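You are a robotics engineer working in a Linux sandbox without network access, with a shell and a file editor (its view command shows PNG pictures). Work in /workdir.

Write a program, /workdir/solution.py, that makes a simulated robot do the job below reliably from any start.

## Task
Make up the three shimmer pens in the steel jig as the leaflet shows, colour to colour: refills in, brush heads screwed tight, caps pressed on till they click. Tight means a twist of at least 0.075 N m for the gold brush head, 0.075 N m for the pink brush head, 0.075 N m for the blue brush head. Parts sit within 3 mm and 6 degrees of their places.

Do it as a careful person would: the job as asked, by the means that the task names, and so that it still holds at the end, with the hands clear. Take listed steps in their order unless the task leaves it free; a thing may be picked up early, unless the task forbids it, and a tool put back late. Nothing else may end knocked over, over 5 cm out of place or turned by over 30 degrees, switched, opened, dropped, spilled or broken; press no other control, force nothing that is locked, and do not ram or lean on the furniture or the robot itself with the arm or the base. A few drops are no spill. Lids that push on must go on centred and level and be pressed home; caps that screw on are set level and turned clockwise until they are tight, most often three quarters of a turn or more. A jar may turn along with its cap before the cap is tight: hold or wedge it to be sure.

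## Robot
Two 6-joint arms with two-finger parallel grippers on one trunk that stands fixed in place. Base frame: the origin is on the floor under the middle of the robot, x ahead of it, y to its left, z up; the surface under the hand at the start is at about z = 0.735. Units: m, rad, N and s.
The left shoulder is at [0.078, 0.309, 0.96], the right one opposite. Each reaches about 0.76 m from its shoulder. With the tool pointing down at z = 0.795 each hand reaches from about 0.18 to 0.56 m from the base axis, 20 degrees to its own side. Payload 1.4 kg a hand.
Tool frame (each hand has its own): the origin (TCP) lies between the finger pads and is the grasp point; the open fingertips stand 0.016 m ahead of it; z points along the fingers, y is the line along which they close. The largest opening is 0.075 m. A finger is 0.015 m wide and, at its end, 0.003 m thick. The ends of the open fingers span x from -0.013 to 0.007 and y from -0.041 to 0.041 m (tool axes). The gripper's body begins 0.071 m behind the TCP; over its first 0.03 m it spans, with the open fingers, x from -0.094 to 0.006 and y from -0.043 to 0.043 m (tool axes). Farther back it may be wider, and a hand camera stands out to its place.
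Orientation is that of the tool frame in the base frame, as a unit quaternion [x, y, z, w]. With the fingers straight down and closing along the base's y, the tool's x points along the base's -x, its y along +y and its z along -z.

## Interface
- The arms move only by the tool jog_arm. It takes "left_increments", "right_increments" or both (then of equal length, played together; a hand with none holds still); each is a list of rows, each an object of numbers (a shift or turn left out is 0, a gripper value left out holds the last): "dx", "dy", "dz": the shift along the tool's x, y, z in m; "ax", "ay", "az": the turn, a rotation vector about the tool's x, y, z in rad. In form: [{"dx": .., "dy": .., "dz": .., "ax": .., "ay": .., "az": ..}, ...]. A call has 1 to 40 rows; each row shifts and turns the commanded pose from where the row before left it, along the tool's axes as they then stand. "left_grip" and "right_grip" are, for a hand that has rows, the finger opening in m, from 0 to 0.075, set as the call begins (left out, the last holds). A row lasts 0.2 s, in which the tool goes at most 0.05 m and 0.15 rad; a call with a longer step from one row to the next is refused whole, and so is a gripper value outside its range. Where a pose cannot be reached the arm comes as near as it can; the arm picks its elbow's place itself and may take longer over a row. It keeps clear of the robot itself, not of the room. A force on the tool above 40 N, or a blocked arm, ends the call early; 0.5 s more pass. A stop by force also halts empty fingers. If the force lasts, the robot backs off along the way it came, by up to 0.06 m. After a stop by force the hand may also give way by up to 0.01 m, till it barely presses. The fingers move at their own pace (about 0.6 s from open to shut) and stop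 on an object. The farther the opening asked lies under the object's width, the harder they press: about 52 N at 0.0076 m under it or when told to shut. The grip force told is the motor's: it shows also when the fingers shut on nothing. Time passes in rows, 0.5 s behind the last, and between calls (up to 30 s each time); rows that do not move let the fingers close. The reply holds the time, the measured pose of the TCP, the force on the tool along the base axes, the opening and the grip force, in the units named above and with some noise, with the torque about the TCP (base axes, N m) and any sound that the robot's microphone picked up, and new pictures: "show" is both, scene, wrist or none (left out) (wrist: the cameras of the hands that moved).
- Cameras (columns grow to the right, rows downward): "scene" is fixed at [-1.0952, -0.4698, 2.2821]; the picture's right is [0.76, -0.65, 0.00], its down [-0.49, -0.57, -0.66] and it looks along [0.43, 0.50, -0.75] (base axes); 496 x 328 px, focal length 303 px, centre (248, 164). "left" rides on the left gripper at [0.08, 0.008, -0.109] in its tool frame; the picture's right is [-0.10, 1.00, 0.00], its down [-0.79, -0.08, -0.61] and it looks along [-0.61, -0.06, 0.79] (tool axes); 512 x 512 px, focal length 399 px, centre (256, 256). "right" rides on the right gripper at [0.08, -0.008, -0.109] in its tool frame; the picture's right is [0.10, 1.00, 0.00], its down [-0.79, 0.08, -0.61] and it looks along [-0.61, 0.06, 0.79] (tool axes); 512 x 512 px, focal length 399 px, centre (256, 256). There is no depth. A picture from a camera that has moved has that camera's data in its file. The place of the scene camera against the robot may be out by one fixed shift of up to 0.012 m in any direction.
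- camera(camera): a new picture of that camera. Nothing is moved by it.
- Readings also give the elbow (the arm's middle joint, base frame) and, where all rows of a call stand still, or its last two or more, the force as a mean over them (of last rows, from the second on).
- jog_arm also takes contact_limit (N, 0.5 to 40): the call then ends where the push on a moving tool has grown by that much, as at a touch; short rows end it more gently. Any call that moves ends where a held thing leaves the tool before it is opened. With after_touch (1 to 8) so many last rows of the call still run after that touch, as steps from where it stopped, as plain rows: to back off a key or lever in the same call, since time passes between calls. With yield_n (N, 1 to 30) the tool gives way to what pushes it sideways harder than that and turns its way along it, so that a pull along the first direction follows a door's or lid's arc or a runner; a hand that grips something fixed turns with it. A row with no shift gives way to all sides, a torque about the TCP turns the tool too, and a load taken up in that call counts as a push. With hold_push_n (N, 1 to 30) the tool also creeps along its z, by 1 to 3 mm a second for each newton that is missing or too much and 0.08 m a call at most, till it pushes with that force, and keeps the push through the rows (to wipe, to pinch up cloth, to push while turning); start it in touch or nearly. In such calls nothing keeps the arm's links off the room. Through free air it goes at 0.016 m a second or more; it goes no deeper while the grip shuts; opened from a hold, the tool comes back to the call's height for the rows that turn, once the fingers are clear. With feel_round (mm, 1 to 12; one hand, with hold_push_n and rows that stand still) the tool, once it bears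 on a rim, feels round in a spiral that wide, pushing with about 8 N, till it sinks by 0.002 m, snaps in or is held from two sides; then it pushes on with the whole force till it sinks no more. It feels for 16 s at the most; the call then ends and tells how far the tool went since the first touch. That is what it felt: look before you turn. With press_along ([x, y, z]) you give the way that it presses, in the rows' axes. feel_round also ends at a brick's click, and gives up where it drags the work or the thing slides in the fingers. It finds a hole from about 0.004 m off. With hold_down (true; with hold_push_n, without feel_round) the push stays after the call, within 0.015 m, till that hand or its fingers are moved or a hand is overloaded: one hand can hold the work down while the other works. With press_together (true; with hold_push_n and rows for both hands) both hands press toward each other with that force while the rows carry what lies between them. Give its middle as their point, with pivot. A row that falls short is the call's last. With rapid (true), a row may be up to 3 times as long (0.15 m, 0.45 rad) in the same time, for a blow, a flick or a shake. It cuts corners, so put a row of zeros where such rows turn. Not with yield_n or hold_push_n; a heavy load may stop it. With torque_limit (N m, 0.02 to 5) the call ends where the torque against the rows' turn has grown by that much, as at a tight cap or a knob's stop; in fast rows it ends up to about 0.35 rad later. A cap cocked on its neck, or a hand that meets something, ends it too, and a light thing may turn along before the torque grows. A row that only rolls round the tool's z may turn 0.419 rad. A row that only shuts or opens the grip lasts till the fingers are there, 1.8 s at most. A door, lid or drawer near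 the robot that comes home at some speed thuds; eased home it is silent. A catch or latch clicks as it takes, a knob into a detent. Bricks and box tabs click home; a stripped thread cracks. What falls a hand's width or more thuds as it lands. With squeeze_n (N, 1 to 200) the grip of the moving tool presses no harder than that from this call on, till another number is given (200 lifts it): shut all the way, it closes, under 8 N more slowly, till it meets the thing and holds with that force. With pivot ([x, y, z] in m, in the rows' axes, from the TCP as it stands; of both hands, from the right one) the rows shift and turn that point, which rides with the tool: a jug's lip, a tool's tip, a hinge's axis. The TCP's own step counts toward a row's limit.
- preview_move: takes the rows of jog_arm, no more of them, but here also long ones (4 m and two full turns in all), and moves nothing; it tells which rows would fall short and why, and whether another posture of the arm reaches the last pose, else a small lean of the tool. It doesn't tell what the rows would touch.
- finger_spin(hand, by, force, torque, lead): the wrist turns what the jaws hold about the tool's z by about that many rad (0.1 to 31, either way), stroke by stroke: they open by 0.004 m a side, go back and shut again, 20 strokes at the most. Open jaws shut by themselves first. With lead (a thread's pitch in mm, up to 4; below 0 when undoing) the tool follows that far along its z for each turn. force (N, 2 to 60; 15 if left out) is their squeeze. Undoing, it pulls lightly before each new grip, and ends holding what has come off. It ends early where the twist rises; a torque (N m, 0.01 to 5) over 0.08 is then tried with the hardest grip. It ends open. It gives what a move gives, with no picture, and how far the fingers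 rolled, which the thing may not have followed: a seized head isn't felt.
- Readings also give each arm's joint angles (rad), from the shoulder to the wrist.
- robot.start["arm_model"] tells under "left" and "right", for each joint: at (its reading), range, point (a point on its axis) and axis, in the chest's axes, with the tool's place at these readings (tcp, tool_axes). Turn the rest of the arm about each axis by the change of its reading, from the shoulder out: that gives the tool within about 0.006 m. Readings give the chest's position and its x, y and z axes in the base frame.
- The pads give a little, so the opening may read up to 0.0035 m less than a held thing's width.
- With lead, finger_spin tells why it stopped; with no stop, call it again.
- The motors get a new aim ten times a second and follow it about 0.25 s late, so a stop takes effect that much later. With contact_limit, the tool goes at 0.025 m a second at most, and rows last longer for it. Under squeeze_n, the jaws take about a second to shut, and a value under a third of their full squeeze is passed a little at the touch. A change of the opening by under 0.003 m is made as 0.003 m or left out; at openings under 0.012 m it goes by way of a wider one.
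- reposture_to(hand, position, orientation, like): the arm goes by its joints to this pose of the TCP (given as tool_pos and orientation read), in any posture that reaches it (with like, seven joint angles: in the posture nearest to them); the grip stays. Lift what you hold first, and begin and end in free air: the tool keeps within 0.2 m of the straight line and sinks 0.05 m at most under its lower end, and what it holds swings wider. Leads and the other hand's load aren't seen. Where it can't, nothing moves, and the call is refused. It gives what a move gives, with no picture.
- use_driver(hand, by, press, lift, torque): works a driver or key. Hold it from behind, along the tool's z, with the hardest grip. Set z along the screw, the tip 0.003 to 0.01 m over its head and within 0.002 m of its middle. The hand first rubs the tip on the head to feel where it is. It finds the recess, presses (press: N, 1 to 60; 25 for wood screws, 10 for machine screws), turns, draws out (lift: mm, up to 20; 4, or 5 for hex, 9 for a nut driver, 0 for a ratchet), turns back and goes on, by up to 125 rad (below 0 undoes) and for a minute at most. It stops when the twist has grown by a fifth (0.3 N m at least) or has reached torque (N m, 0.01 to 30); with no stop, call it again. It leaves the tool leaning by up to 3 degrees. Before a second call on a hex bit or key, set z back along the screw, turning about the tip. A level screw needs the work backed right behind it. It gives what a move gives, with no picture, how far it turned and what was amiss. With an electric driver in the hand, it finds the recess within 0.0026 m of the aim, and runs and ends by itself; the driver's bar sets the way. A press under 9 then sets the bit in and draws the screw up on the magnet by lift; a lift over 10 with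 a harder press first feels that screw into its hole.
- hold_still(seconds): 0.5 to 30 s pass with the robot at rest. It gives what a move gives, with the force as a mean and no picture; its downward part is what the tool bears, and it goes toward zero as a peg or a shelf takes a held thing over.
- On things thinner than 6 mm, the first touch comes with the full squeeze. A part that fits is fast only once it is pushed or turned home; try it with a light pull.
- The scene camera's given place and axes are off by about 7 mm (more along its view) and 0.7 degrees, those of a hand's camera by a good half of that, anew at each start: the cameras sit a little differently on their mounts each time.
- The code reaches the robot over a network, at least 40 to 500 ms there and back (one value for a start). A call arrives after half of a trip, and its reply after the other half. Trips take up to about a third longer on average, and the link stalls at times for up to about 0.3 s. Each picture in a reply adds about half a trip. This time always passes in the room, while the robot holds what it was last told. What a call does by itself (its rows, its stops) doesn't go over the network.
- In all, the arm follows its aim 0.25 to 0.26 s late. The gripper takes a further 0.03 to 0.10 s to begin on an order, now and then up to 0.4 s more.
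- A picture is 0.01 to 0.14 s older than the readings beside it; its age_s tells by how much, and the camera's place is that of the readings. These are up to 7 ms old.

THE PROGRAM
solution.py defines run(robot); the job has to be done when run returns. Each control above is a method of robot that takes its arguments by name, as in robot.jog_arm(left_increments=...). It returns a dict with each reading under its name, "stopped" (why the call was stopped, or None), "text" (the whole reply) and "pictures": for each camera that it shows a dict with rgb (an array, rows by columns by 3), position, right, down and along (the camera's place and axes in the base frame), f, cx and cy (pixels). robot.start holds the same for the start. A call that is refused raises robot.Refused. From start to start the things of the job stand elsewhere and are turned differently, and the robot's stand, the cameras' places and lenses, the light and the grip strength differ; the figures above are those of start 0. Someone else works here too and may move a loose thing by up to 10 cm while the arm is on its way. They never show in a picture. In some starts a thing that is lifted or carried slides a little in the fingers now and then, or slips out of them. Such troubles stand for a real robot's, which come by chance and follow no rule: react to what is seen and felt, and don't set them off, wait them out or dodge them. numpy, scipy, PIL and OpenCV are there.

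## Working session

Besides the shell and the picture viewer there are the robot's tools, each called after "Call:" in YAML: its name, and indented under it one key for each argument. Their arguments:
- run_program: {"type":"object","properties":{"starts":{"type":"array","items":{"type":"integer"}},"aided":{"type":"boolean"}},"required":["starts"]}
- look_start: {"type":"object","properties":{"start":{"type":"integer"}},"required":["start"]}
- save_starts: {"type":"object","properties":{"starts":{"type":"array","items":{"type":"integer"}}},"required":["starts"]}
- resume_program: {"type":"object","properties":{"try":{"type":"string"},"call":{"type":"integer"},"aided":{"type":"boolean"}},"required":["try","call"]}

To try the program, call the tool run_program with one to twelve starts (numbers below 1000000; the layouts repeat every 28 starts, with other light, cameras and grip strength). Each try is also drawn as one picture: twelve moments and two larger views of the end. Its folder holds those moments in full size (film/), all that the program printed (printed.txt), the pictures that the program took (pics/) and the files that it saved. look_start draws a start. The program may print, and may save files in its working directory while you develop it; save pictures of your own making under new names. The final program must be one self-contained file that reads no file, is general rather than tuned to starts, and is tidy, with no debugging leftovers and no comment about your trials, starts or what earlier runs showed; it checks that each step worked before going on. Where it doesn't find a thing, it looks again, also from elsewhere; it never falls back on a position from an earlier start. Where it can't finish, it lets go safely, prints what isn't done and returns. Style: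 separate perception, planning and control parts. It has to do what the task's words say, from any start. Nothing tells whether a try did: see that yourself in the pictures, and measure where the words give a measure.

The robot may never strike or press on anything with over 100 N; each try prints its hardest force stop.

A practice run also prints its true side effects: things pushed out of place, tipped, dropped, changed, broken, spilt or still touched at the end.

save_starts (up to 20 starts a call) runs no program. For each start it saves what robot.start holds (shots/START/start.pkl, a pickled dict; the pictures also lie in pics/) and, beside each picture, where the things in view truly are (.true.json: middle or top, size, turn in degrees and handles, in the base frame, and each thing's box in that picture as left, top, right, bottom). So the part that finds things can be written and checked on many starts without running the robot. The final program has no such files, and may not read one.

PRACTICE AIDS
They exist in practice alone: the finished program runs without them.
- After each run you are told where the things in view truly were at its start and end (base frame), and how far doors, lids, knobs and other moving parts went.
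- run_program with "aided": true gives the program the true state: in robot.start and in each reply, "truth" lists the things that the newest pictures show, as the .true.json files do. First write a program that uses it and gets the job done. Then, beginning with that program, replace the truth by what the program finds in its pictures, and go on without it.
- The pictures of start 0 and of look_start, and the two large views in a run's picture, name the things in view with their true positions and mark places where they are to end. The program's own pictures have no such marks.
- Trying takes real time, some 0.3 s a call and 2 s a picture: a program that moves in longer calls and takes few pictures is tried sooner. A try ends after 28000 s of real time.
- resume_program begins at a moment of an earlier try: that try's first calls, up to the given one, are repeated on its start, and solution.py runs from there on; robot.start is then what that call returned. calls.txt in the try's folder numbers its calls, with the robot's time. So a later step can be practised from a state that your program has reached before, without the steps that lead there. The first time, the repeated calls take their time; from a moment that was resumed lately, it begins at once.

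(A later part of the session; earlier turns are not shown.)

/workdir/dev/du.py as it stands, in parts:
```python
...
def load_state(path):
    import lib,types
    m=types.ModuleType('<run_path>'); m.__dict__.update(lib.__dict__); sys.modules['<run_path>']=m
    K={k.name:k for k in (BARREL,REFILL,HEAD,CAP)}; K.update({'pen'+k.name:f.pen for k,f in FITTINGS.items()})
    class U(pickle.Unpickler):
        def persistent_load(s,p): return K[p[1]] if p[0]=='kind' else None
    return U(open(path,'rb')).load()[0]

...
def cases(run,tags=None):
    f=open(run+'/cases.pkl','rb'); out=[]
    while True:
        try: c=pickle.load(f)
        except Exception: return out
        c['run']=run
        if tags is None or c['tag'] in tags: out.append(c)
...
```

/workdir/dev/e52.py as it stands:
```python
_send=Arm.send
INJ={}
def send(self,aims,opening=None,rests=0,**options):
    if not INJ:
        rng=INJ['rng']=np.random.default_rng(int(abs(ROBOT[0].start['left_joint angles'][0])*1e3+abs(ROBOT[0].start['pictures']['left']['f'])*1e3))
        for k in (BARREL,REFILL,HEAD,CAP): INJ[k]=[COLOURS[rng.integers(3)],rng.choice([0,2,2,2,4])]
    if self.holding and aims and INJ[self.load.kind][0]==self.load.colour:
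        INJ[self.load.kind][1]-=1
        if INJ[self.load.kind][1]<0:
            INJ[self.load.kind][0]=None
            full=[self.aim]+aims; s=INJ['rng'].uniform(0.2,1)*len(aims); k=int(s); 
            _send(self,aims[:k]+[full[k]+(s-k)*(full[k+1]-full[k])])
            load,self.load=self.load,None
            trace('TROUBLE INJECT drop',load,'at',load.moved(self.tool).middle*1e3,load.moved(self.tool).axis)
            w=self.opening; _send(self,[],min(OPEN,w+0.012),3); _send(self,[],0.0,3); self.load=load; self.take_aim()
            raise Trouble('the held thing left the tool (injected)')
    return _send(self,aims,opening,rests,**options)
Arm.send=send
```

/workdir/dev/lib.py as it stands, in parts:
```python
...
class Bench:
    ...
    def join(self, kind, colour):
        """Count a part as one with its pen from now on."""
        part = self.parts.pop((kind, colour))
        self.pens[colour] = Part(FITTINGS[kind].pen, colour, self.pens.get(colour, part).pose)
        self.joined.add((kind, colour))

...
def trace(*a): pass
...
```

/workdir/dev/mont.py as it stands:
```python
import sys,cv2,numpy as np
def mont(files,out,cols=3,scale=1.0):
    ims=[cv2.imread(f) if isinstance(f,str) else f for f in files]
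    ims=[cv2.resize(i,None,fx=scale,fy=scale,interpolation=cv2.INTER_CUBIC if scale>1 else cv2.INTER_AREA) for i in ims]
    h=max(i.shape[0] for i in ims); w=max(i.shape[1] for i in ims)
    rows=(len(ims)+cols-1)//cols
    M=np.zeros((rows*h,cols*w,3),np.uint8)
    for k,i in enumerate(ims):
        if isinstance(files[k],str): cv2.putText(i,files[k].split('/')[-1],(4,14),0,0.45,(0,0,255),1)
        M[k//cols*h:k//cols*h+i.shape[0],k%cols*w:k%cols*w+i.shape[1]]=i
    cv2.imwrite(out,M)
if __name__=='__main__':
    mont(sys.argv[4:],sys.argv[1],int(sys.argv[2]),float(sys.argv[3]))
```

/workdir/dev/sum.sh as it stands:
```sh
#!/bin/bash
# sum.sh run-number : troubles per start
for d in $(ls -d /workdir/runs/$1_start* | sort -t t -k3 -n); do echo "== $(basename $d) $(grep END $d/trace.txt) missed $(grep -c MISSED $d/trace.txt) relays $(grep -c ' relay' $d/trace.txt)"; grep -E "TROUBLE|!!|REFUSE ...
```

Call:
run_program:
  starts: [3,5,6,7,8,9,11,20]

```text
start 3: the program ran to its end; ended at 1790 s after 1170 calls; force stops 0; side effects: none; picture: runs/037_start3/film.png
truly, at the start (base frame, m): gold pen barrel middle [0.47, 0.25, 0.783], turned -90.0 degrees; pink shimmer refill middle [0.57, 0.305, 0.783], turned -90.0 degrees; blue pen barrel middle [0.47, 0.305, 0.783], turned -90.0 degrees; gold pen cap middle [0.517, -0.144, 0.752], turned -41.0 degrees; blue brush head middle [0.371, -0.249, 0.746], turned -121.0 degrees; blue t-shirt middle [0.391, -0.706, 0.765], its own corners (two of the hem, then the upper outer ends) [[0.359, -0.718, 0.744], [0.385, -0.725, 0.736], [0.449, -0.793, 0.736], [0.364, -0.607, 0.737]], the middle of its top edge [0.435, -0.69, 0.737], 21% lying open
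truly, at the end (base frame, m): pink pen barrel middle [0.505, 0.03, 0.791], turned -90.0 degrees; blue pen barrel middle [0.505, -0.03, 0.791], turned -152.0 degrees; gold brush head middle [0.505, 0.09, 0.856], turned -127.0 degrees; gold pen cap middle [0.505, 0.09, 0.87], turned -130.0 degrees; pink brush head middle [0.443, -0.093, 0.752], turned 102.0 degrees; pink pen cap middle [0.656, -0.111, 0.752], turned -13.0 degrees; blue brush head middle [0.505, -0.03, 0.856], turned -142.0 degrees; blue pen cap middle [0.505, -0.03, 0.87], turned -141.0 degrees; steel pen jig middle [0.505, 0.03, 0.756], turned -90.0 degrees; green project board middle [0.555, 0.03, 0.749], turned -90.0 degrees; blue t-shirt middle [0.391, -0.706, 0.765], its own corners (two of the hem, then the upper outer ends) [[0.359, -0.718, 0.744], [0.385, -0.725, 0.736], [0.449, -0.793, 0.736], [0.364, -0.607, 0.737]], the middle of its top edge [0.435, -0.69, 0.737], 21% lying open
Not done: the pink refill (no hand can take the pink refill where it is).
Not done: the pink brush head (not reached).
Not done: the pink cap (not reached).

start 5: the program ran to its end; ended at 2814 s after 1684 calls; force stops 0; side effects: none; picture: runs/037_start5/film.png
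truly, at the start (base frame, m): gold pen barrel middle [0.47, 0.3, 0.783], turned -90.0 degrees; pink pen barrel middle [0.47, 0.245, 0.783], turned -90.0 degrees; pink shimmer refill middle [0.57, 0.355, 0.783], turned -90.0 degrees; blue pen barrel middle [0.47, 0.355, 0.783], turned -90.0 degrees; blue shimmer refill middle [0.57, 0.3, 0.783], turned -90.0 degrees; gold brush head middle [0.41, -0.28, 0.743], turned -163.0 degrees; gold pen cap middle [0.589, -0.118, 0.751], turned 127.0 degrees; pink brush head middle [0.442, -0.053, 0.752], turned 151.0 degrees; blue brush head middle [0.368, -0.193, 0.745], turned 142.0 degrees; blue pen cap middle [0.638, -0.065, 0.752], turned 155.0 degrees; steel pen jig middle [0.505, 0.08, 0.756], turned -90.0 degrees; green project board middle [0.555, 0.08, 0.749], turned -90.0 degrees
truly, at the end (base frame, m): gold pen barrel middle [0.505, 0.14, 0.791], turned -92.0 degrees; pink pen barrel middle [0.505, 0.08, 0.791], turned -92.0 degrees; blue pen barrel middle [0.505, 0.02, 0.791], turned -93.0 degrees; pink brush head middle [0.505, 0.08, 0.856], turned -112.0 degrees; pink pen cap middle [0.505, 0.08, 0.87], turned -136.0 degrees; blue brush head middle [0.505, 0.02, 0.856], turned -139.0 degrees; blue pen cap middle [0.505, 0.02, 0.87], turned -126.0 degrees; steel pen jig middle [0.505, 0.08, 0.756], turned -90.0 degrees; green project board middle [0.555, 0.08, 0.749], turned -90.0 degrees; blue t-shirt middle [0.391, -0.656, 0.765], its own corners (two of the hem, then the upper outer ends) [[0.359, -0.668, 0.744], [0.385, -0.674, 0.736], [0.449, -0.743, 0.736], [0.364, -0.557, 0.737]], the middle of its top edge [0.435, -0.64, 0.737], 21% lying open
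All three pens are made up: refills in, heads tight, caps clicked.

start 6: the program ran to its end; ended at 9145 s after 5293 calls; force stops 0; side effects: none; picture: runs/037_start6/film.png
truly, at the start (base frame, m): gold pen barrel middle [0.47, 0.25, 0.783], turned -90.0 degrees; gold shimmer refill middle [0.57, 0.195, 0.783], turned -90.0 degrees; pink pen barrel middle [0.47, 0.195, 0.783], turned -90.0 degrees; blue pen barrel middle [0.47, 0.305, 0.783], turned -90.0 degrees; gold brush head middle [0.408, -0.224, 0.752], turned -173.0 degrees; gold pen cap middle [0.575, -0.083, 0.752], turned -44.0 degrees; pink brush head middle [0.416, -0.116, 0.752], turned 146.0 degrees; pink pen cap middle [0.624, -0.286, 0.752], turned -8.0 degrees; blue brush head middle [0.412, -0.321, 0.745], turned -143.0 degrees; blue pen cap middle [0.635, -0.125, 0.752], turned 22.0 degrees; steel pen jig middle [0.505, 0.03, 0.756], turned -90.0 degrees; green project board middle [0.555, 0.03, 0.749], turned -90.0 degrees
truly, at the end (base frame, m): pink pen barrel middle [0.505, 0.03, 0.791], turned -153.0 degrees; blue pen barrel middle [0.505, -0.03, 0.791], turned -155.0 degrees; gold brush head middle [0.505, 0.09, 0.856], turned -139.0 degrees; gold pen cap middle [0.505, 0.09, 0.87], turned -104.0 degrees; pink brush head middle [0.505, 0.03, 0.856], turned -163.0 degrees; pink pen cap middle [0.505, 0.03, 0.87], turned -136.0 degrees; blue brush head middle [0.505, -0.03, 0.856], turned -168.0 degrees; blue pen cap middle [0.505, -0.03, 0.87], turned -134.0 degrees; steel pen jig middle [0.505, 0.03, 0.756], turned -90.0 degrees; green project board middle [0.555, 0.03, 0.749], turned -90.0 degrees; blue t-shirt middle [0.391, -0.706, 0.765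], its own corners (two of the hem, then the upper outer ends) [[0.359, -0.718, 0.744], [0.385, -0.724, 0.736], [0.45, -0.793, 0.736], [0.364, -0.607, 0.737]], the middle of its top edge [0.435, -0.69, 0.737], 21% lying open
All three pens are made up: refills in, heads tight, caps clicked.

start 7: the program ran to its end; ended at 2446 s after 1800 calls; force stops 0; side effects: none; picture: runs/037_start7/film.png
truly, at the start (base frame, m): gold pen barrel middle [0.47, 0.2, 0.783], turned -90.0 degrees; pink pen barrel middle [0.47, 0.145, 0.783], turned -90.0 degrees; blue pen barrel middle [0.47, 0.255, 0.783], turned -90.0 degrees; gold brush head middle [0.509, -0.223, 0.752], turned 145.0 degrees; gold pen cap middle [0.65, -0.253, 0.752], turned 166.0 degrees; pink brush head middle [0.41, -0.186, 0.752], turned 87.0 degrees; pink pen cap middle [0.632, -0.192, 0.752], turned 74.0 degrees; blue brush head middle [0.38, -0.292, 0.745], turned -67.0 degrees; blue pen cap middle [0.535, -0.15, 0.752], turned -65.0 degrees; blue t-shirt middle [0.391, -0.756, 0.765], its own corners (two of the hem, then the upper outer ends) [[0.359, -0.768, 0.744], [0.385, -0.774, 0.736], [0.45, -0.843, 0.736], [0.364, -0.657, 0.737]], the middle of its top edge [0.435, -0.74, 0.737], 21% lying open
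truly, at the end (base frame, m): blue pen barrel middle [0.505, -0.08, 0.791], turned -150.0 degrees; gold pen cap middle [0.505, 0.04, 0.87], turned -134.0 degrees; pink brush head middle [0.505, -0.02, 0.856], turned -171.0 degrees; pink pen cap middle [0.505, -0.02, 0.87], turned 135.0 degrees; blue brush head middle [0.505, -0.08, 0.856], turned -134.0 degrees; blue pen cap middle [0.505, -0.08, 0.87], turned -166.0 degrees; steel pen jig middle [0.505, -0.02, 0.756], turned -90.0 degrees; green project board middle [0.555, -0.02, 0.749], turned -90.0 degrees
All three pens are made up: refills in, heads tight, caps clicked.

start 8: the program ran to its end; ended at 2012 s after 1257 calls; force stops 0; side effects: none; picture: runs/037_start8/film.png
truly, at the start (base frame, m): gold pen barrel middle [0.47, 0.15, 0.783], turned -90.0 degrees; pink pen barrel middle [0.47, 0.095, 0.783], turned -90.0 degrees; blue pen barrel middle [0.47, 0.205, 0.783], turned -90.0 degrees; blue shimmer refill middle [0.57, 0.15, 0.783], turned -90.0 degrees; gold brush head middle [0.436, -0.405, 0.754], turned -136.0 degrees; gold pen cap middle [0.533, -0.22, 0.751], turned 102.0 degrees; pink brush head middle [0.38, -0.23, 0.745], turned -112.0 degrees; pink pen cap middle [0.657, -0.197, 0.752], turned 29.0 degrees; steel pen jig middle [0.505, -0.07, 0.756], turned -90.0 degrees; green project board middle [0.555, -0.07, 0.749], turned -90.0 degrees
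truly, at the end (base frame, m): gold pen barrel middle [0.412, 0.133, 0.75], turned 169.0 degrees; blue pen barrel middle [0.505, -0.13, 0.791], turned -153.0 degrees; gold brush head middle [0.444, -0.408, 0.749], turned -21.0 degrees; gold pen cap middle [0.533, -0.22, 0.751], turned 102.0 degrees; pink brush head middle [0.505, -0.07, 0.856], turned -111.0 degrees; pink pen cap middle [0.505, -0.07, 0.87], turned 103.0 degrees; blue brush head middle [0.505, -0.13, 0.856], turned 179.0 degrees; blue pen cap middle [0.505, -0.13, 0.87], turned -143.0 degrees; steel pen jig middle [0.505, -0.07, 0.756], turned -90.0 degrees; green project board middle [0.555, -0.07, 0.749], turned -90.0 degrees
Not done: the gold barrel (the gold barrel is not to be made out in the fingers).
Not done: the gold refill (not reached).
Not done: the gold brush head (not reached).
Not done: the gold cap (not reached).

start 9: the program ran to its end; ended at 2208 s after 1056 calls; force stops 0; side effects: none; picture: runs/037_start9/film.png
truly, at the start (base frame, m): gold pen barrel middle [0.47, 0.3, 0.783], turned -90.0 degrees; pink pen barrel middle [0.47, 0.245, 0.783], turned -90.0 degrees; pink shimmer refill middle [0.57, 0.355, 0.783], turned -90.0 degrees; blue pen barrel middle [0.47, 0.355, 0.783], turned -90.0 degrees; gold brush head middle [0.519, -0.178, 0.752], turned 46.0 degrees; blue t-shirt middle [0.391, -0.656, 0.765], its own corners (two of the hem, then the upper outer ends) [[0.359, -0.668, 0.744], [0.385, -0.675, 0.736], [0.449, -0.743, 0.736], [0.364, -0.557, 0.737]], the middle of its top edge [0.435, -0.64, 0.737], 21% lying open
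truly, at the end (base frame, m): pink pen barrel middle [0.507, 0.245, 0.761], turned -79.0 degrees; blue pen barrel middle [0.505, 0.02, 0.791], turned -153.0 degrees; pink pen cap middle [0.613, -0.22, 0.752], turned 22.0 degrees; blue brush head middle [0.505, 0.02, 0.856], turned -72.0 degrees; blue pen cap middle [0.505, 0.02, 0.87], turned -104.0 degrees; steel pen jig middle [0.505, 0.08, 0.756], turned -90.0 degrees; green project board middle [0.555, 0.08, 0.749], turned -90.0 degrees; blue t-shirt middle [0.391, -0.656, 0.765], its own corners (two of the hem, then the upper outer ends) [[0.359, -0.668, 0.744], [0.385, -0.675, 0.736], [0.449, -0.743, 0.736], [0.364, -0.557, 0.737]], the middle of its top edge [0.435, -0.64, 0.737], 21% lying open
Not done: the pink barrel (no hand can take the pink barrel where it is).
Not done: the pink refill (not reached).
Not done: the pink brush head (not reached).
Not done: the pink cap (not reached).

start 11: the program ran to its end; ended at 15068 s after 10421 calls; force stops 0; side effects: none; picture: runs/037_start11/film.png
truly, at the start (base frame, m): gold pen barrel middle [0.47, 0.3, 0.783], turned -90.0 degrees; pink pen barrel middle [0.47, 0.245, 0.783], turned -90.0 degrees; pink shimmer refill middle [0.57, 0.355, 0.783], turned -90.0 degrees; blue pen barrel middle [0.47, 0.355, 0.783], turned -90.0 degrees; blue shimmer refill middle [0.57, 0.3, 0.783], turned -90.0 degrees; gold brush head middle [0.431, -0.27, 0.745], turned 20.0 degrees; gold pen cap middle [0.522, -0.066, 0.752], turned 158.0 degrees; pink brush head middle [0.364, -0.058, 0.743], turned 166.0 degrees; pink pen cap middle [0.61, -0.085, 0.752], turned 111.0 degrees; blue brush head middle [0.486, -0.212, 0.752],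 turned -3.0 degrees; blue pen cap middle [0.588, -0.039, 0.752], turned -17.0 degrees; steel pen jig middle [0.505, 0.08, 0.756], turned -90.0 degrees; green project board middle [0.555, 0.08, 0.749], turned -90.0 degrees
truly, at the end (base frame, m): gold pen barrel middle [0.505, 0.14, 0.791], turned -90.0 degrees; pink pen barrel middle [0.505, 0.08, 0.791], turned -91.0 degrees; blue pen barrel middle [0.505, 0.02, 0.791], turned -153.0 degrees; gold brush head middle [0.431, -0.27, 0.745], turned 20.0 degrees; gold pen cap middle [0.519, -0.067, 0.751], turned -154.0 degrees; pink brush head middle [0.505, 0.08, 0.856], turned 13.0 degrees; pink pen cap middle [0.505, 0.08, 0.87], turned -102.0 degrees; blue brush head middle [0.505, 0.02, 0.856], turned -169.0 degrees; blue pen cap middle [0.505, 0.02, 0.87], turned -125.0 degrees; steel pen jig middle [0.505, 0.08, 0.756], turned -90.0 degrees; green project board middle [0.555, 0.08, 0.749], turned -90.0 degrees; blue t-shirt middle [0.391, -0.656, 0.765], its own corners (two of the hem, then the upper outer ends) [[0.359, -0.668, 0.744], [0.385, -0.675, 0.736], [0.449, -0.743, 0.736], [0.364, -0.557, 0.737]], the middle of its top edge [0.435, -0.64, 0.737], 21% lying open
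Not done: the gold refill (the gold refill is not to be seen).
Not done: the gold brush head (not reached).
Not done: the gold cap (not reached).

start 20: the program ran to its end; ended at 1963 s after 1167 calls; force stops 0; side effects: none; picture: runs/037_start20/film.png
truly, at the start (base frame, m): gold pen barrel middle [0.47, 0.25, 0.783], turned -90.0 degrees; pink pen barrel middle [0.47, 0.195, 0.783], turned -90.0 degrees; pink shimmer refill middle [0.57, 0.305, 0.783], turned -90.0 degrees; gold pen cap middle [0.564, -0.304, 0.751], turned 44.0 degrees; blue brush head middle [0.451, -0.334, 0.743], turned -27.0 degrees; blue t-shirt middle [0.391, -0.706, 0.765], its own corners (two of the hem, then the upper outer ends) [[0.359, -0.718, 0.744], [0.385, -0.724, 0.736], [0.45, -0.793, 0.736], [0.364, -0.607, 0.737]], the middle of its top edge [0.435, -0.69, 0.737], 21% lying open
truly, at the end (base frame, m): gold pen barrel middle [0.505, 0.09, 0.791], turned -92.0 degrees; pink pen barrel middle [0.505, 0.03, 0.791], turned -154.0 degrees; blue pen barrel middle [0.521, -0.089, 0.75], turned -110.0 degrees; gold brush head middle [0.505, 0.09, 0.856], turned -139.0 degrees; gold pen cap middle [0.505, 0.09, 0.87], turned -163.0 degrees; pink brush head middle [0.505, 0.03, 0.856], turned -72.0 degrees; pink pen cap middle [0.505, 0.03, 0.87], turned 170.0 degrees; blue brush head middle [0.451, -0.334, 0.743], turned -27.0 degrees; blue pen cap middle [0.646, -0.223, 0.752], turned -33.0 degrees; steel pen jig middle [0.505, 0.03, 0.756], turned -90.0 degrees; green project board middle [0.555, 0.03, 0.749], turned -90.0 degrees; blue t-shirt middle [0.391, -0.706, 0.765], its own corners (two of the hem, then the upper outer ends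) [[0.359, -0.718, 0.744], [0.385, -0.724, 0.736], [0.45, -0.793, 0.736], [0.364, -0.607, 0.737]], the middle of its top edge [0.435, -0.69, 0.737], 21% lying open
Not done: the blue barrel (no hand can take the blue barrel where it is).
Not done: the blue refill (not reached).
Not done: the blue brush head (not reached).
Not done: the blue cap (not reached).
```

```bash
cd /workdir; dev/sum.sh 037 | cut -c1-170 | head -150
```

```text
== 037_start3 1170 1790 END wall 1089 cpu 176 missed 0 relays 6
   168  INJECT drop pink barrel at [489.39 27.8 818.89] [0. 0. 1.]
   171  barrel pink the held thing left the tool (injected)
   349  INJECT drop pink refill at [552.26 304.39 827.09] [0. 0. 1.]
   352  refill pink the held thing left the tool (injected)
   381  refill pink the pink refill is no longer where it was
   407  refill pink no hand can take the pink refill where it is x4
   492  refill pink the pink refill is no longer where it was
   501  refill pink no hand can take the pink refill where it is x3
   1048  cap blue the fingers did not get round the blue cap
== 037_start5 1684 2813 END wall 1468 cpu 197 missed 1 relays 9
   102  INJECT drop blue barrel at [455.76 343.9 811.72] [0.02 0. 1. ]
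   105  barrel blue the held thing left the tool (injected)
   108  !! jog_arm None stopped in row 5 (left hand): the held thing left the tool; the commanded pose is now the measured one
   108  !! jog_arm ['stopped in row 5 (left hand): the held thing left the tool; the commanded pose is now the measured one']
   109  barrel blue the left arm was stopped in row 5 (left hand): the held thing left the tool; the commanded pose is now the measured one
   146  barrel blue the blue barrel is no longer where it was x3
   441  INJECT drop gold refill at [489.64 128.36 885.43] [ 0. -0.01 1. ]
   444  refill gold the held thing left the tool (injected)
   859  INJECT drop pink brush head at [425.47 -65.11 776.52] [-0.49 -0.87 0.02]
   862  brush head pink the held thing left the tool (injected)
   1414  INJECT drop pink cap at [ 583.53 -339.32 770.98] [ 0.89 -0.46 -0.01]
   1417  cap pink the held thing left the tool (injected)
   1546  cap blue the blue cap is no longer where it was
== 037_start6 5293 9145 END wall 3368 cpu 420 missed 0 relays 7
   215  INJECT drop gold barrel at [473.54 252.28 822.3 ] [ 0.01 -0.02 1. ]
   218  barrel gold the held thing left the tool (injected)
   418  INJECT drop gold refill at [509.48 87.72 895.17] [-0.01 0.01 1. ]
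   421  refill gold the held thing left the tool (injected)
   542  !! jog_arm ["left hand out of reach, approached as far as the arm can: row 12 (row 12: the arm would meet the robot's body; short by 0.004 m and 0.1 x2
   678  !! jog_arm ["left hand out of reach, approached as far as the arm can: row 11 (row 11: the arm would meet the robot's body; short by 0.003 m and 0.0
   694  !! jog_arm ["left hand out of reach, approached as far as the arm can: row 12 (row 12: the arm would meet the robot's body; short by 0.004 m and 0.1
   832  !! jog_arm ["left hand out of reach, approached as far as the arm can: row 14 (row 14: the arm would meet the robot's body; short by 0.015 m and 0.0
   848  !! jog_arm ["left hand out of reach, approached as far as the arm can: row 11 (row 11: the arm would meet the robot's body; short by 0.002 m and 0.0
   864  !! jog_arm ["left hand out of reach, approached as far as the arm can: row 11 (row 11: the arm would meet the robot's body; short by 0.003 m and 0.1
   932  !! jog_arm ["left hand out of reach, approached as far as the arm can: row 12 (row 12: the arm would meet the robot's body; short by 0.003 m and 0.0
   1130  !! jog_arm ["left hand out of reach, approached as far as the arm can: row 12 (row 12: the arm would meet the robot's body; short by 0.004 m and 0.1
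   1146  !! jog_arm ["left hand out of reach, approached as far as the arm can: row 11 (row 11: the arm would meet the robot's body; short by 0.004 m and 0.1
   1330  !! jog_arm ["left hand out of reach, approached as far as the arm can: row 10 (row 10: the arm would meet the robot's body; short by 0.002 m and 0.0
   1331  !! jog_arm ["left hand out of reach, approached as far as the arm can: row 1 (row 1: the arm would meet the robot's body; short by 0.004 m and 0.087
   1368  !! jog_arm ["left hand out of reach, approached as far as the arm can: row 9 (row 9: the arm would meet the robot's body; short by 0.005 m and 0.105
   1392  !! jog_arm ["left hand out of reach, approached as far as the arm can: row 7 (row 7: the arm would meet the robot's body; short by 0.001 m and 0.105
   1460  !! jog_arm ["left hand out of reach, approached as far as the arm can: row 12 (row 12: the arm would meet the robot's body; short by 0.003 m and 0.1
   1670  !! jog_arm ["left hand out of reach, approached as far as the arm can: row 12 (row 12: the arm would meet the robot's body; short by 0.004 m and 0.0
   1708  !! jog_arm ["left hand out of reach, approached as far as the arm can: row 11 (row 11: the arm would meet the robot's body; short by 0.002 m and 0.0
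   1778  !! jog_arm ["left hand out of reach, approached as far as the arm can: row 14 (row 14: the arm would meet the robot's body; short by 0.01 m and 0.0 
   3318  refill gold the gold refill is not to be seen
   3438  !! jog_arm ["left hand out of reach, approached as far as the arm can: row 12 (row 12: the arm would meet the robot's body; short by 0.004 m and 0.1
   3484  !! jog_arm ["left hand out of reach, approached as far as the arm can: row 11 (row 11: the arm would meet the robot's body; short by 0.003 m and 0.1
   3568  !! jog_arm ["left hand out of reach, approached as far as the arm can: row 11 (row 11: the arm would meet the robot's body; short by 0.002 m and 0.0
   3584  !! jog_arm ["left hand out of reach, approached as far as the arm can: row 14 (row 14: the arm would meet the robot's body; short by 0.014 m and 0.0
   3734  !! jog_arm ["left hand out of reach, approached as far as the arm can: row 11 (row 11: the arm would meet the robot's body; short by 0.003 m and 0.0
   3750  !! jog_arm ["left hand out of reach, approached as far as the arm can: row 14 (row 14: the arm would meet the robot's body; short by 0.021 m and 0.0
   3766  !! jog_arm ["left hand out of reach, approached as far as the arm can: row 12 (row 12: the arm would meet the robot's body; short by 0.004 m and 0.1
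   3828  !! jog_arm ["left hand out of reach, approached as far as the arm can: row 6 (row 6: the arm would meet the robot's body; short by 0.0 m and 0.052 r
   3954  !! jog_arm ["left hand out of reach, approached as far as the arm can: row 12 (row 12: the arm would meet the robot's body; short by 0.004 m and 0.0
   4016  !! jog_arm ["left hand out of reach, approached as far as the arm can: row 11 (row 11: the arm would meet the robot's body; short by 0.002 m and 0.0
   4238  !! jog_arm ['left hand out of reach, approached as far as the arm can: row 3 (row 3: joint 4 at its end (1 is at the shoulder); short by 0.004 m and
   4239  !! jog_arm ['left hand out of reach, approached as far as the arm can: row 1 (row 1: joint 4 at its end (1 is at the shoulder); short by 0.017 m and
   4242  !! jog_arm ["left hand out of reach, approached as far as the arm can: row 9 (row 9: the arm would meet the robot's body; short by 0.005 m and 0.017
   4246  !! jog_arm ["left hand out of reach, approached as far as the arm can: row 2 (row 2: the arm would meet the robot's body; short by 0.013 m and 0.035
   4541  INJECT drop pink brush head at [ 418.17 -120.4 774.71] [-0.83 0.57 -0.01]
   4544  brush head pink the held thing left the tool (injected)
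   5181  INJECT drop blue cap at [ 644.36 -125.63 791.51] [0.68 0.74 0.01]
   5184  cap blue the held thing left the tool (injected)
== 037_start7 1800 2446 END wall 1488 cpu 202 missed 11 relays 4
   108  INJECT drop blue barrel at [459.37 245.26 851.68] [-0.02 -0.02 1. ]
   111  barrel blue the held thing left the tool (injected)
   412  INJECT drop gold refill at [488.92 25.81 900.38] [-0.02 0.02 1. ]
   415  refill gold the held thing left the tool (injected)
   432  refill gold the gold refill is not to be made out in the fingers
   656  refill gold the gold refill does not find its way in
   795  INJECT drop gold brush head at [ 489.39 -236.2 806.49] [-0.31 0.95 0.03]
   798  brush head gold the held thing left the tool (injected)
   1669  INJECT drop blue cap at [ 519.83 -160.53 767.56] [-0.65 -0.76 0. ]
   1672  cap blue the held thing left the tool (injected)
== 037_start8 1257 2012 END wall 1150 cpu 153 missed 0 relays 4
   229  INJECT drop gold barrel at [503.1 79.69 829.56] [ 0.02 -0.02 1. ]
   232  barrel gold the held thing left the tool (injected)
   326  barrel gold the gold barrel is not to be made out in the fingers x9
   602  INJECT drop pink refill at [574.51 205.19 818.72] [0.01 0. 1. ]
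   605  refill pink the held thing left the tool (injected)
   688  INJECT drop pink brush head at [511.44 -70.57 887.44] [ 0. -0.01 1. ]
   691  brush head pink the held thing left the tool (injected)
== 037_start9 1056 2208 END wall 1313 cpu 285 missed 0 relays 3
   145  INJECT drop pink barrel at [477.43 233.34 865.15] [-0.02 -0. 1. ]
   148  barrel pink the held thing left the tool (injected)
   157  barrel pink no hand can take the pink barrel where it is x9
   318  INJECT drop gold refill at [544.59 170.47 866.28] [-0.02 0.01 1. ]
   321  refill gold the held thing left the tool (injected)
   617  brush head blue the blue brush head is no longer where it was
   661  INJECT drop blue brush head at [ 472.16 -141.65 776.11] [ 0.74 -0.59 -0.31]
   664  brush head blue the held thing left the tool (injected)
== 037_start11 10421 15068 END wall 5649 cpu 807 missed 0 relays 2
   166  INJECT drop pink barrel at [473.04 234.16 823.81] [ 0. -0.01 1. ]
   169  barrel pink the held thing left the tool (injected)
   394  INJECT drop gold refill at [534.15 151.99 880.13] [-0.01 0. 1. ]
   397  refill gold the held thing left the tool (injected)
   1443  refill gold the gold refill is not to be seen x9
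   9875  INJECT drop pink brush head at [504.71 64.68 887.49] [0.04 0.02 1. ]
   9878  brush head pink the held thing left the tool (injected)
== 037_start20 1167 1963 END wall 1384 cpu 406 missed 1 relays 5
   111  INJECT drop blue barrel at [490.18 -26.72 821.44] [ 0. -0.01 1. ]
   114  barrel blue the held thing left the tool (injected)
   164  barrel blue no hand can take the blue barrel where it is x9
   408  INJECT drop gold refill at [548.27 174.06 837.03] [-0. 0.01 1. ]
   411  refill gold the held thing left the tool (injected)
   478  INJECT drop gold brush head at [ 484.71 -290.78 761.35] [ 0.91 -0.42 0.01]
   481  brush head gold the held thing left the tool (injected)
   1058  INJECT drop pink cap at [ 488.85 -179.34 774.66] [-0.98 0.2 -0.01]
   1061  cap pink the held thing left the tool (injected)
```

```bash
cd /workdir; awk '$1>=229 && $1<=345' runs/037_start8/trace.txt | cut -c1-210 | head -24; R=runs/037_start8; ls $R | grep -E "snap0(2[3-9]|3[0-3])" | tr '\n' ' '
```

```text
 229  308 TROUBLE INJECT drop gold barrel at [503.1   79.69 829.56] [ 0.02 -0.02  1.  ]
 232  313 TROUBLE barrel gold the held thing left the tool (injected)
 241  324 options gold [[(0.9, [538.0, 68.0]), (0.71, [529.0, 69.0])], []]
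 241  324 relay gold barrel left [537.93  67.52 749.18] [ 0.99 -0.16 -0.01] cost 1.79 lean 114 open 0.039 [418.  212.  751.9]
 245  332  pre True support 0.86 presence 0.90 [ 0.63 -0.74  0.01 -0.14  0.08  7.31]
 247  336  slid [-0.07 -2.32 -1.77 -4.43 -2.08 -3.56]
 252  342  settled [ 0.18 -0.44  0.37  5.81  1.93 -0.35]
 253  344  width 0.0202
 273  377 options gold [[(0.97, [419.0, 212.0]), (0.88, [418.0, 211.0]), (0.46, [416.0, 185.0]), (0.45, [421.0, 237.0])], []]
 273  377 direct gold barrel left [418.65 212.29 750.58] [ 0.08  1.   -0.01] cost 0.00 lean 59 open 0.036 
 277  386  pre False support 0.92 presence 0.63 [-0.01  1.84 -0.01  0.16 -0.02  7.74]
 279  389  slid [-2.18 -5.08 -2.47 -3.31  9.03 -9.33]
 281  392  settled [-1.71 -4.66 -2.47 -3.21  6.99 -7.93]
 282  394  width 0.0202
 292  413   sight pen ['1.00', '0.99/174 d0.63[ 0.25  0.09 -0.24]', '1.00/61 d0.30[ 0.01 -0.01  0.  ]'] part 0.57 207 [   2.47   -1.12   -4.8    -8.57   -9.28 -501.77]
 303  431   sight pen ['0.99', '0.00/0 d0.53[0. 0. 0.]', '0.99/86 d0.39[-0.01  0.01 -0.01]'] part 0.57 201 [ 0.43  1.18 -0.49  5.35 14.06 -0.02]
 312  442   sight pen ['0.00', '1.00/106 d0.61[-0.08  0.12 -0.06]', '0.99/86 d0.41[-0.03  0.04  0.  ]'] part 0.56 200 [-0.46 -2.01  0.05 -7.37 -6.01  0.12]
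 312  442    gap [ 0.21  1.65 -0.    0.   -0.    0.  ] height 3.5
 315  444   sight pen ['0.00', '0.98/105 d0.56[-0.11  0.11 -0.06]', '0.99/86 d0.40[ 0.    0.02 -0.02]'] part 0.57 204 [ 0.15 -0.04 -0.03 -0.36 -0.34 -0.  ]
 315  444    gap [ 0.08  0.85 -0.    0.   -0.    0.  ] height 3.5
 318  446   sight pen ['0.00', '0.99/106 d0.56[-0.11  0.17 -0.04]', '0.99/86 d0.40[-0.03  0.04 -0.01]'] part 0.55 198 [ 0.01  0.02 -0.07 -0.29 -1.94  0.01]
 318  446    gap [ 0.08  0.44 -0.    0.   -0.    0.  ] height 3.4
 326  454   sight pen ['0.00', '0.98/161 d0.61[-0.06 -0.08  0.12]', '1.00/87 d0.41[-0.05  0.04  0.  ]'] part 0.49 154 [-0.59 -0.05  0.    0.87  4.99  0.02]
 326  454 TROUBLE barrel gold the gold barrel is not to be made out in the fingers
snap0241_012.jpg snap0241_013.jpg snap0245_014.jpg snap0273_015.jpg snap0273_016.jpg snap0277_017.jpg snap0292_018.jpg snap0292_019.jpg snap0303_020.jpg snap0303_021.jpg snap0312_022.jpg snap0312_023.jpg snap0315_024.jpg snap0315_025.jpg snap0318_026.jpg snap0318_027.jpg snap0326_028.jpg snap0326_029.jpg snap0339_030.jpg snap0339_031.jpg 
```

```bash
cd /workdir/dev; R=../runs/037_start8; python mont.py /tmp/v.jpg 3 1.0 $R/snap0273_015.jpg $R/snap0273_016.jpg $R/snap0277_017.jpg $R/snap0292_018.jpg $R/snap0292_019.jpg $R/snap0303_021.jpg
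```

```text
(no output)
```

View /tmp/v.jpg

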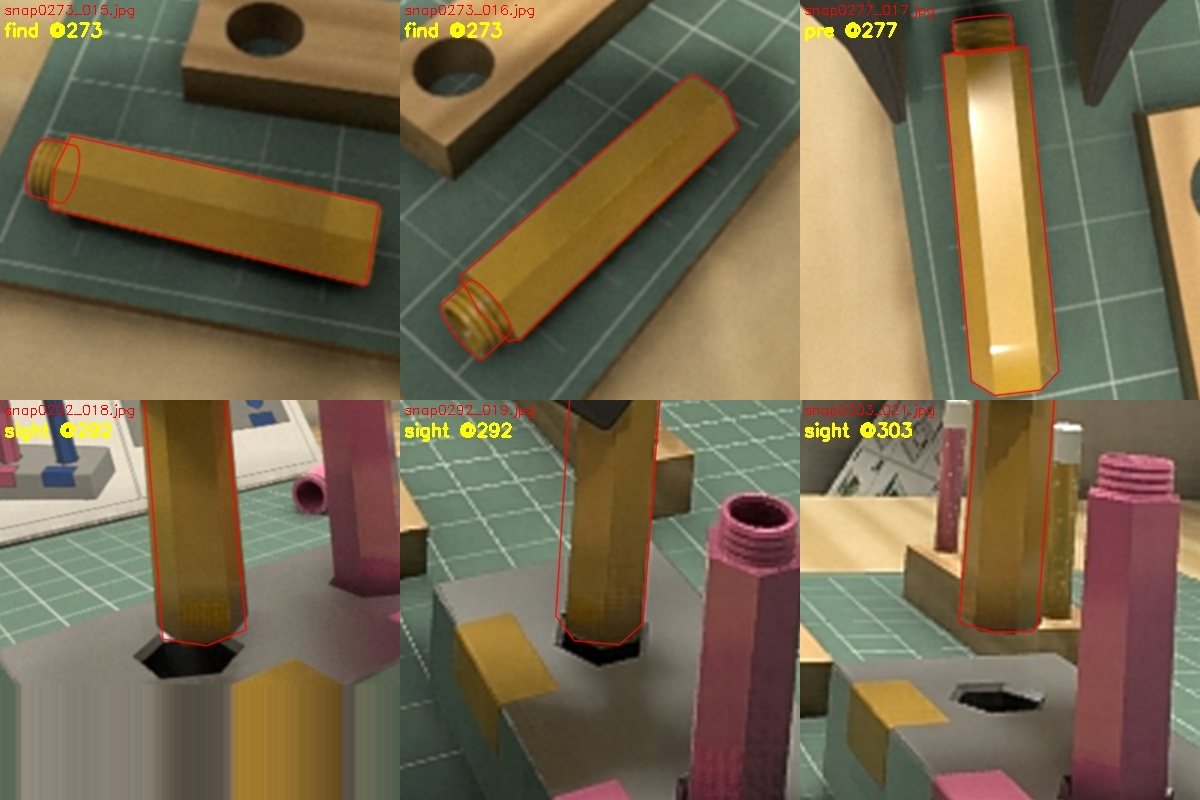

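```bash
cd /workdir; awk '$1>=349 && $1<=410' runs/037_start3/trace.txt | cut -c1-190 | head -12; awk '$1>=1030 && $1<=1050' runs/037_start3/trace.txt | cut -c1-190;  awk '$1>=145 && $1<=160' runs/037_start9/trace.txt | cut -c1-190 | head -5; awk '$1>=111 && $1<=165' runs/037_start20/trace.txt | cut -c1-190 | head -12; awk '$1>=394 && $1<=1443' runs/037_start11/trace.txt | grep -E "scan" | cut -c1-120 | awk 'NR<8 || NR%8==0'; ls runs/037_start3 | grep -E "snap0(3[5-9]|40)" | tr '\n' ' ';  ls runs/037_start9 | grep -E "snap015" | tr '\n' ' '; ls runs/037_start20 | grep -E "snap01[1-6]" | tr '\n' ' '; ls runs/037_start11 | grep -E "snap04[0-3]" | tr '\n' ' '
```

```text
 349  458 TROUBLE INJECT drop pink refill at [552.26 304.39 827.09] [0. 0. 1.]
 352  463 TROUBLE refill pink the held thing left the tool (injected)
 361  473 options pink [[]]
 369  483 options pink [[(0.37, [591.0, 300.0])]]
 369  483 scan [544.4  308.11 753.  ] 597 [np.True_, np.True_] [590.85 300.34 752.05]
 377  494 options pink [[(0.39, [614.0, 308.0])]]
 377  494 relay pink refill left [613.54 308.13 747.89] [ 0.99 -0.12 -0.08] cost 1.29 lean 119 open 0.031 [396.  212.  746.3]
 381  503  pre True support 0.32 presence -0.20 [ -5.62   0.59  -0.     0.01   0.12 -27.93]
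 381  503 TROUBLE refill pink the pink refill is no longer where it was
 391  516 options pink [[]]
 399  526 options pink [[(0.38, [613.0, 300.0]), (0.36, [613.0, 310.0])]]
 399  526 scan [619.   301.71 753.  ] 597 [np.True_, np.True_] [613.1  299.77 746.83]
1033 1599 options blue [[(0.68, [632.0, -173.0]), (0.38, [647.0, -160.0])]]
1033 1599 relay blue cap right [ 631.8  -173.1   751.85] [ 0.79  0.62 -0.  ] cost 0.45 lean 126 open 0.039 [ 396.  -248.   752.2]
1037 1606  pre True support 0.81 presence 0.60 [ 0.    0.12  0.01 -0.16  0.19  4.49]
1039 1610  slid [-0.68  2.55 -2.35 -1.32  5.21  0.9 ]
1046 1618  settled [-5.75  0.99 -8.24 -3.23 22.45  0.41]
1048 1621 TROUBLE cap blue the fingers did not get round the blue cap
 145  252 TROUBLE INJECT drop pink barrel at [477.43 233.34 865.15] [-0.02 -0.    1.  ]
 148  258 TROUBLE barrel pink the held thing left the tool (injected)
 157  271 options pink [[(0.94, [512.0, 235.0]), (0.77, [504.0, 235.0])], []]
 157  271 TROUBLE barrel pink no hand can take the pink barrel where it is
 111  141 TROUBLE INJECT drop blue barrel at [490.18 -26.72 821.44] [ 0.   -0.01  1.  ]
 114  145 TROUBLE barrel blue the held thing left the tool (injected)
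 126  160  perched 0.20 38 plain 0.24 56
 126  160  rest ['0.99', '0.99/135 d0.14[0.01 0.02 0.03]', '0.98/177 d0.21[-0.   -0.02 -0.02]'] 0.24 56 [-0.28 -0.92  4.53] [-0.   -0.01  1.  ]
 134  173 options blue [[], []]
 145  187 options blue [[], [(0.66, [556.0, 249.0])]]
 156  203 options blue [[(0.82, [506.0, -89.0]), (0.77, [513.0, -92.0]), (0.41, [538.0, -100.0])], []]
 156  203 scan [543.93 -37.65 753.  ] 597 [np.True_, np.True_] [505.98 -89.23 749.92]
 164  214 options blue [[(0.88, [507.0, -90.0]), (0.78, [505.0, -89.0]), (0.47, [485.0, -82.0]), (0.45, [533.0, -99.0])], []]
 164  214 TROUBLE barrel blue no hand can take the blue barrel where it is
 414  569 scan [569.23 158.61 753.  ] 634 [np.True_, np.True_] None
 422  581 scan [416.92 203.61 753.  ] 566 [np.True_, np.True_] [561.62 126.81 783.21]
 438  603 scan [385.29   6.23 753.  ] 518 [np.True_, np.True_] None
 449  619 scan [584.38 -61.49 753.  ] 462 [np.True_, np.True_] None
 460  635 scan [650.   341.53 753.  ] 459 [np.True_, np.True_] None
 468  644 scan [700.    44.76 753.  ] 420 [np.True_, np.True_] None
 476  656 scan [485.   373.51 753.  ] 395 [np.True_, np.True_] None
 487  670 scan [ 543.64 -104.78  753.  ] 359 [np.True_, np.True_] None
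 563  775 scan [ 442.31 -191.01  753.  ] 287 [np.True_, np.True_] None
 639  882 scan [ 564.74 -241.29  753.  ] 207 [np.True_, np.True_] None
 722 1004 scan [443.33 576.43 753.  ] 187 [False, False] None
 789 1101 scan [ 294.74 -234.97  753.  ] 160 [np.True_, np.True_] None
 861 1205 scan [ 670.77 -308.7   753.  ] 143 [np.True_, False] None
 925 1299 scan [ 212.86 -221.66  753.  ] 125 [False, False] None
 989 1390 scan [ 432.5  -367.11  753.  ] 109 [np.True_, False] None
1059 1494 scan [ 597.5  -397.11  753.  ] 88 [np.True_, False] None
1123 1584 scan [ 333.33 -390.24  753.  ] 72 [False, False] None
1195 1688 scan [ 530.   -444.24  753.  ] 55 [False, False] None
1259 1781 scan [ 680.   -448.81  753.  ] 39 [False, False] None
1323 1871 scan [ 350.   -455.24  753.  ] 23 [False, False] None
1387 1965 scan [ 380.   -470.24  753.  ] 11 [False, False] None
snap0361_026.jpg snap0361_027.jpg snap0377_028.jpg snap0377_029.jpg snap0381_030.jpg snap0391_031.jpg snap0391_032.jpg snap0407_033.jpg snap0407_034.jpg snap0157_007.jpg snap0157_008.jpg snap0110_002.jpg snap0110_003.jpg snap0126_004.jpg snap0126_005.jpg snap0134_006.jpg snap0134_007.jpg snap0145_008.jpg snap0145_009.jpg snap0164_010.jpg snap0164_011.jpg snap0406_032.jpg snap0406_033.jpg snap0430_034.jpg snap0430_035.jpg 
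```

```bash
cd /workdir/dev; R=../runs/037_start; python mont.py /tmp/v.jpg 4 0.85 ${R}3/snap0361_026.jpg ${R}3/snap0361_027.jpg ${R}3/snap0377_028.jpg ${R}3/snap0377_029.jpg ${R}9/snap0157_007.jpg ${R}9/snap0157_008.jpg ${R}20/snap0164_010.jpg ${R}20/snap0164_011.jpg ${R}11/snap0406_032.jpg ${R}11/snap0406_033.jpg ${R}11/snap0430_034.jpg ${R}11/snap0430_035.jpg
```

```text
(no output)
```

View /tmp/v.jpg

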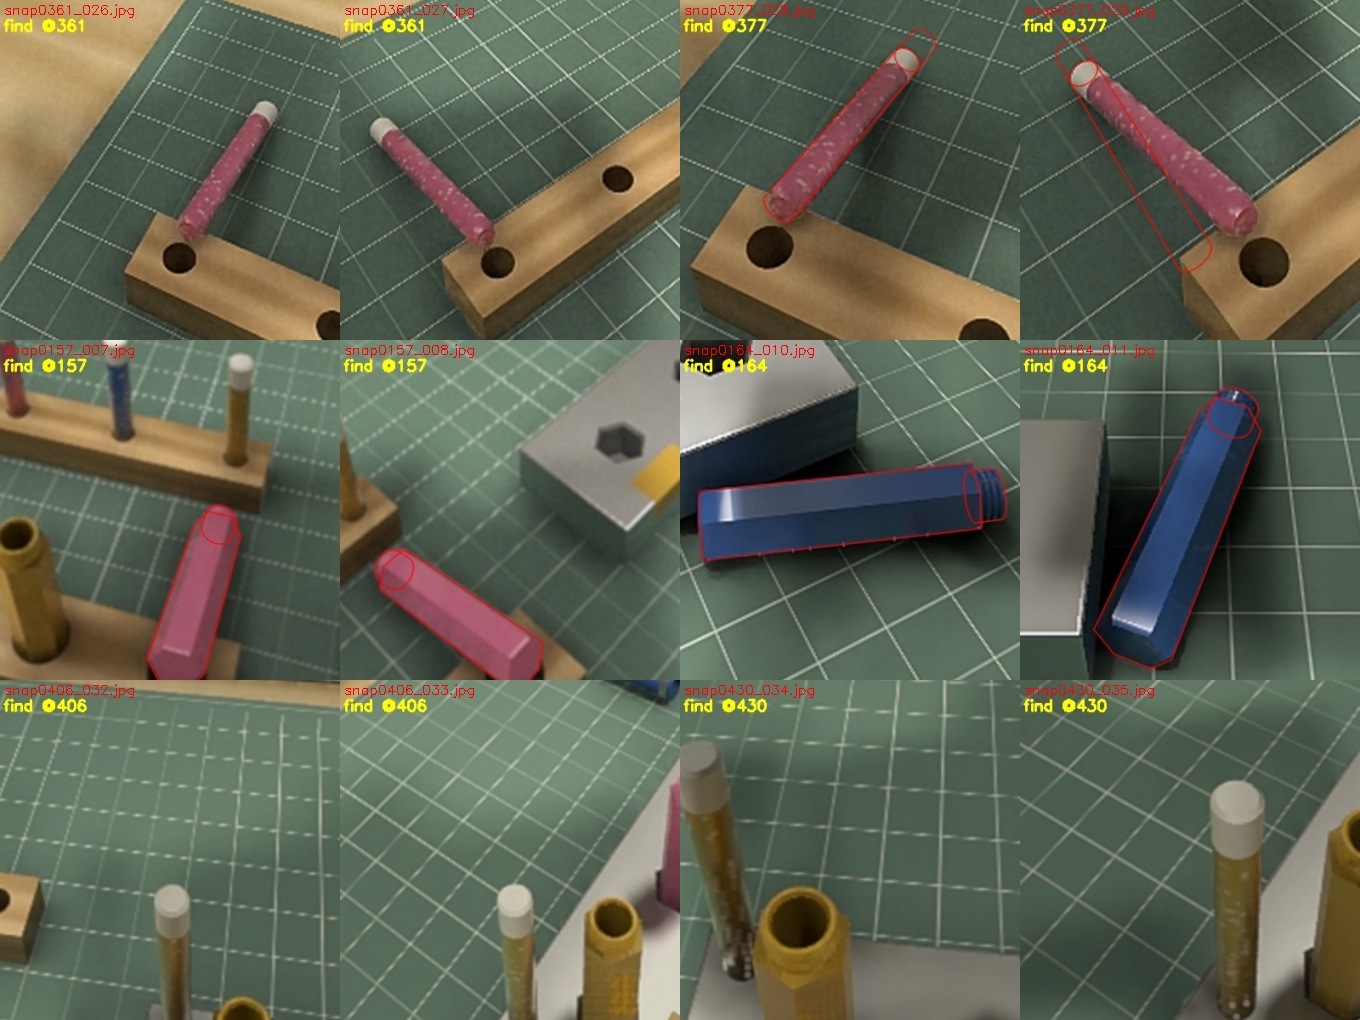

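```bash
cd /workdir/dev; cat > t54.py <<'E'
from du import *
import re
for s in (6,11):
    run=f'/workdir/runs/037_start{s}'; V=[v for c in cases(run) for v in c['views']]; seen=0
    job=load_state(run+'/state_survey.pkl')
    for l in open(run+'/trace.txt'):
        if 'out of reach' in l:
            n=int(l.split()[0]); v=min((v for v in V if v['call']>n),key=lambda v:v['call']); u=max((v for v in V if v['call']<n),key=lambda v:v['call'])
            seen+=1
            if seen%4==1: print(n,v['side'],'from',u['q'] if u['side']==v['side'] else 'park','to',v['q'],'eye',v['camera'][:3,3],re.findall(r'row \d+: ([^;]*); short by ([^)]*)',l)[-1:])
rows=[]
for f in glob.glob('/workdir/runs/037_start*/trace.txt'):
    for l in open(f):
        if ' direct ' in l or ' relay ' in l: head=l
        if ' slid ' in l: a=[float(x) for x in l.split('[')[1].split(']')[0].split()]
        if ' settled ' in l:
            b=[float(x) for x in l.split('[')[1].split(']')[0].split()]; rows.append(a+b)
            if np.linalg.norm(b[:3])>3: print(' '.join(head.split()[2:12])[:60],np.array(a[:3]),np.array(b[:3]))
r=np.array(rows); print(len(r),r.mean(0),r.std(0))
E
python t54.py | cut -c1-230
```

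```text
542 left from [0.83 0.2  2.2  0.8  1.59 0.46] to [0.87 0.11 2.17 0.89 1.55 0.08] eye [0.15 0.18 0.98] [("the arm would meet the robot's body", '0.004 m and 0.105 rad')]
832 left from [0.88 0.19 2.21 0.77 1.61 0.48] to [ 0.97  0.06  2.19  0.81  1.5  -0.51] eye [0.21 0.19 0.97] [("the arm would meet the robot's body", '0.015 m and 0.017 rad')]
1130 left from [0.84 0.19 2.2  0.81 1.59 0.47] to [0.88 0.11 2.17 0.88 1.56 0.04] eye [0.15 0.19 0.98] [("the arm would meet the robot's body", '0.004 m and 0.105 rad')]
1368 left from [0.83 0.18 2.22 0.8  1.59 0.46] to [0.83 0.08 2.14 1.   1.57 0.46] eye [0.12 0.16 1.  ] [("the arm would meet the robot's body", '0.005 m and 0.105 rad')]
1708 left from [0.83 0.19 2.22 0.79 1.59 0.47] to [0.86 0.1  2.18 0.88 1.56 0.1 ] eye [0.14 0.18 0.98] [("the arm would meet the robot's body", '0.002 m and 0.052 rad')]
3568 left from [0.83 0.19 2.2  0.8  1.59 0.46] to [0.87 0.11 2.16 0.9  1.56 0.12] eye [0.14 0.18 0.98] [("the arm would meet the robot's body", '0.002 m and 0.07 rad')]
3766 left from [0.83 0.19 2.21 0.79 1.59 0.46] to [0.88 0.11 2.18 0.87 1.56 0.04] eye [0.15 0.19 0.97] [("the arm would meet the robot's body", '0.004 m and 0.105 rad')]
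4238 left from [ 0.66  0.07  1.96  1.33  1.66 -0.45] to [ 0.67  0.07  1.77  1.52  1.66 -0.43] eye [0.22 0.25 1.11] [('joint 4 at its end (1 is at the shoulder)', '0.004 m and 0.0 rad')]
direct gold refill left [546.32 172.93 783.33] [-0. -0. 1.] [-3.46 -4.   -5.9 ] [-2.38 -4.16 -4.34]
direct gold barrel left [418.65 212.29 750.58] [ 0.08 1. [-2.18 -5.08 -2.47] [-1.71 -4.66 -2.47]
relay gold brush head right [ 395.26 -290.38 743.62] [-0.94 [-4.31 -2.8  -4.81] [-3.82 -2.2  -4.62]
relay blue cap right [653.49 -14.47 751.91] [ 0.23 0.97 [-0.31  3.72  3.07] [-5.31  3.55 -6.17]
direct gold refill left [555.58 134.68 783.13] [-0.01 0.01 1 [ 1.23 -3.9  -0.7 ] [-0.73 -4.37  2.99]
relay blue cap right [ 631.8 -173.1 751.85] [ 0.79 [-0.68  2.55 -2.35] [-5.75  0.99 -8.24]
132 [ 0.04 -0.3  -2.36 -0.65  0.57 -0.91 -0.06 -0.09 -0.53  0.5  -0.58 -2.12] [ 1.71  2.73  1.44  4.79  5.31  5.86  0.89  0.87  1.21 13.33  6.05  7.88]
```

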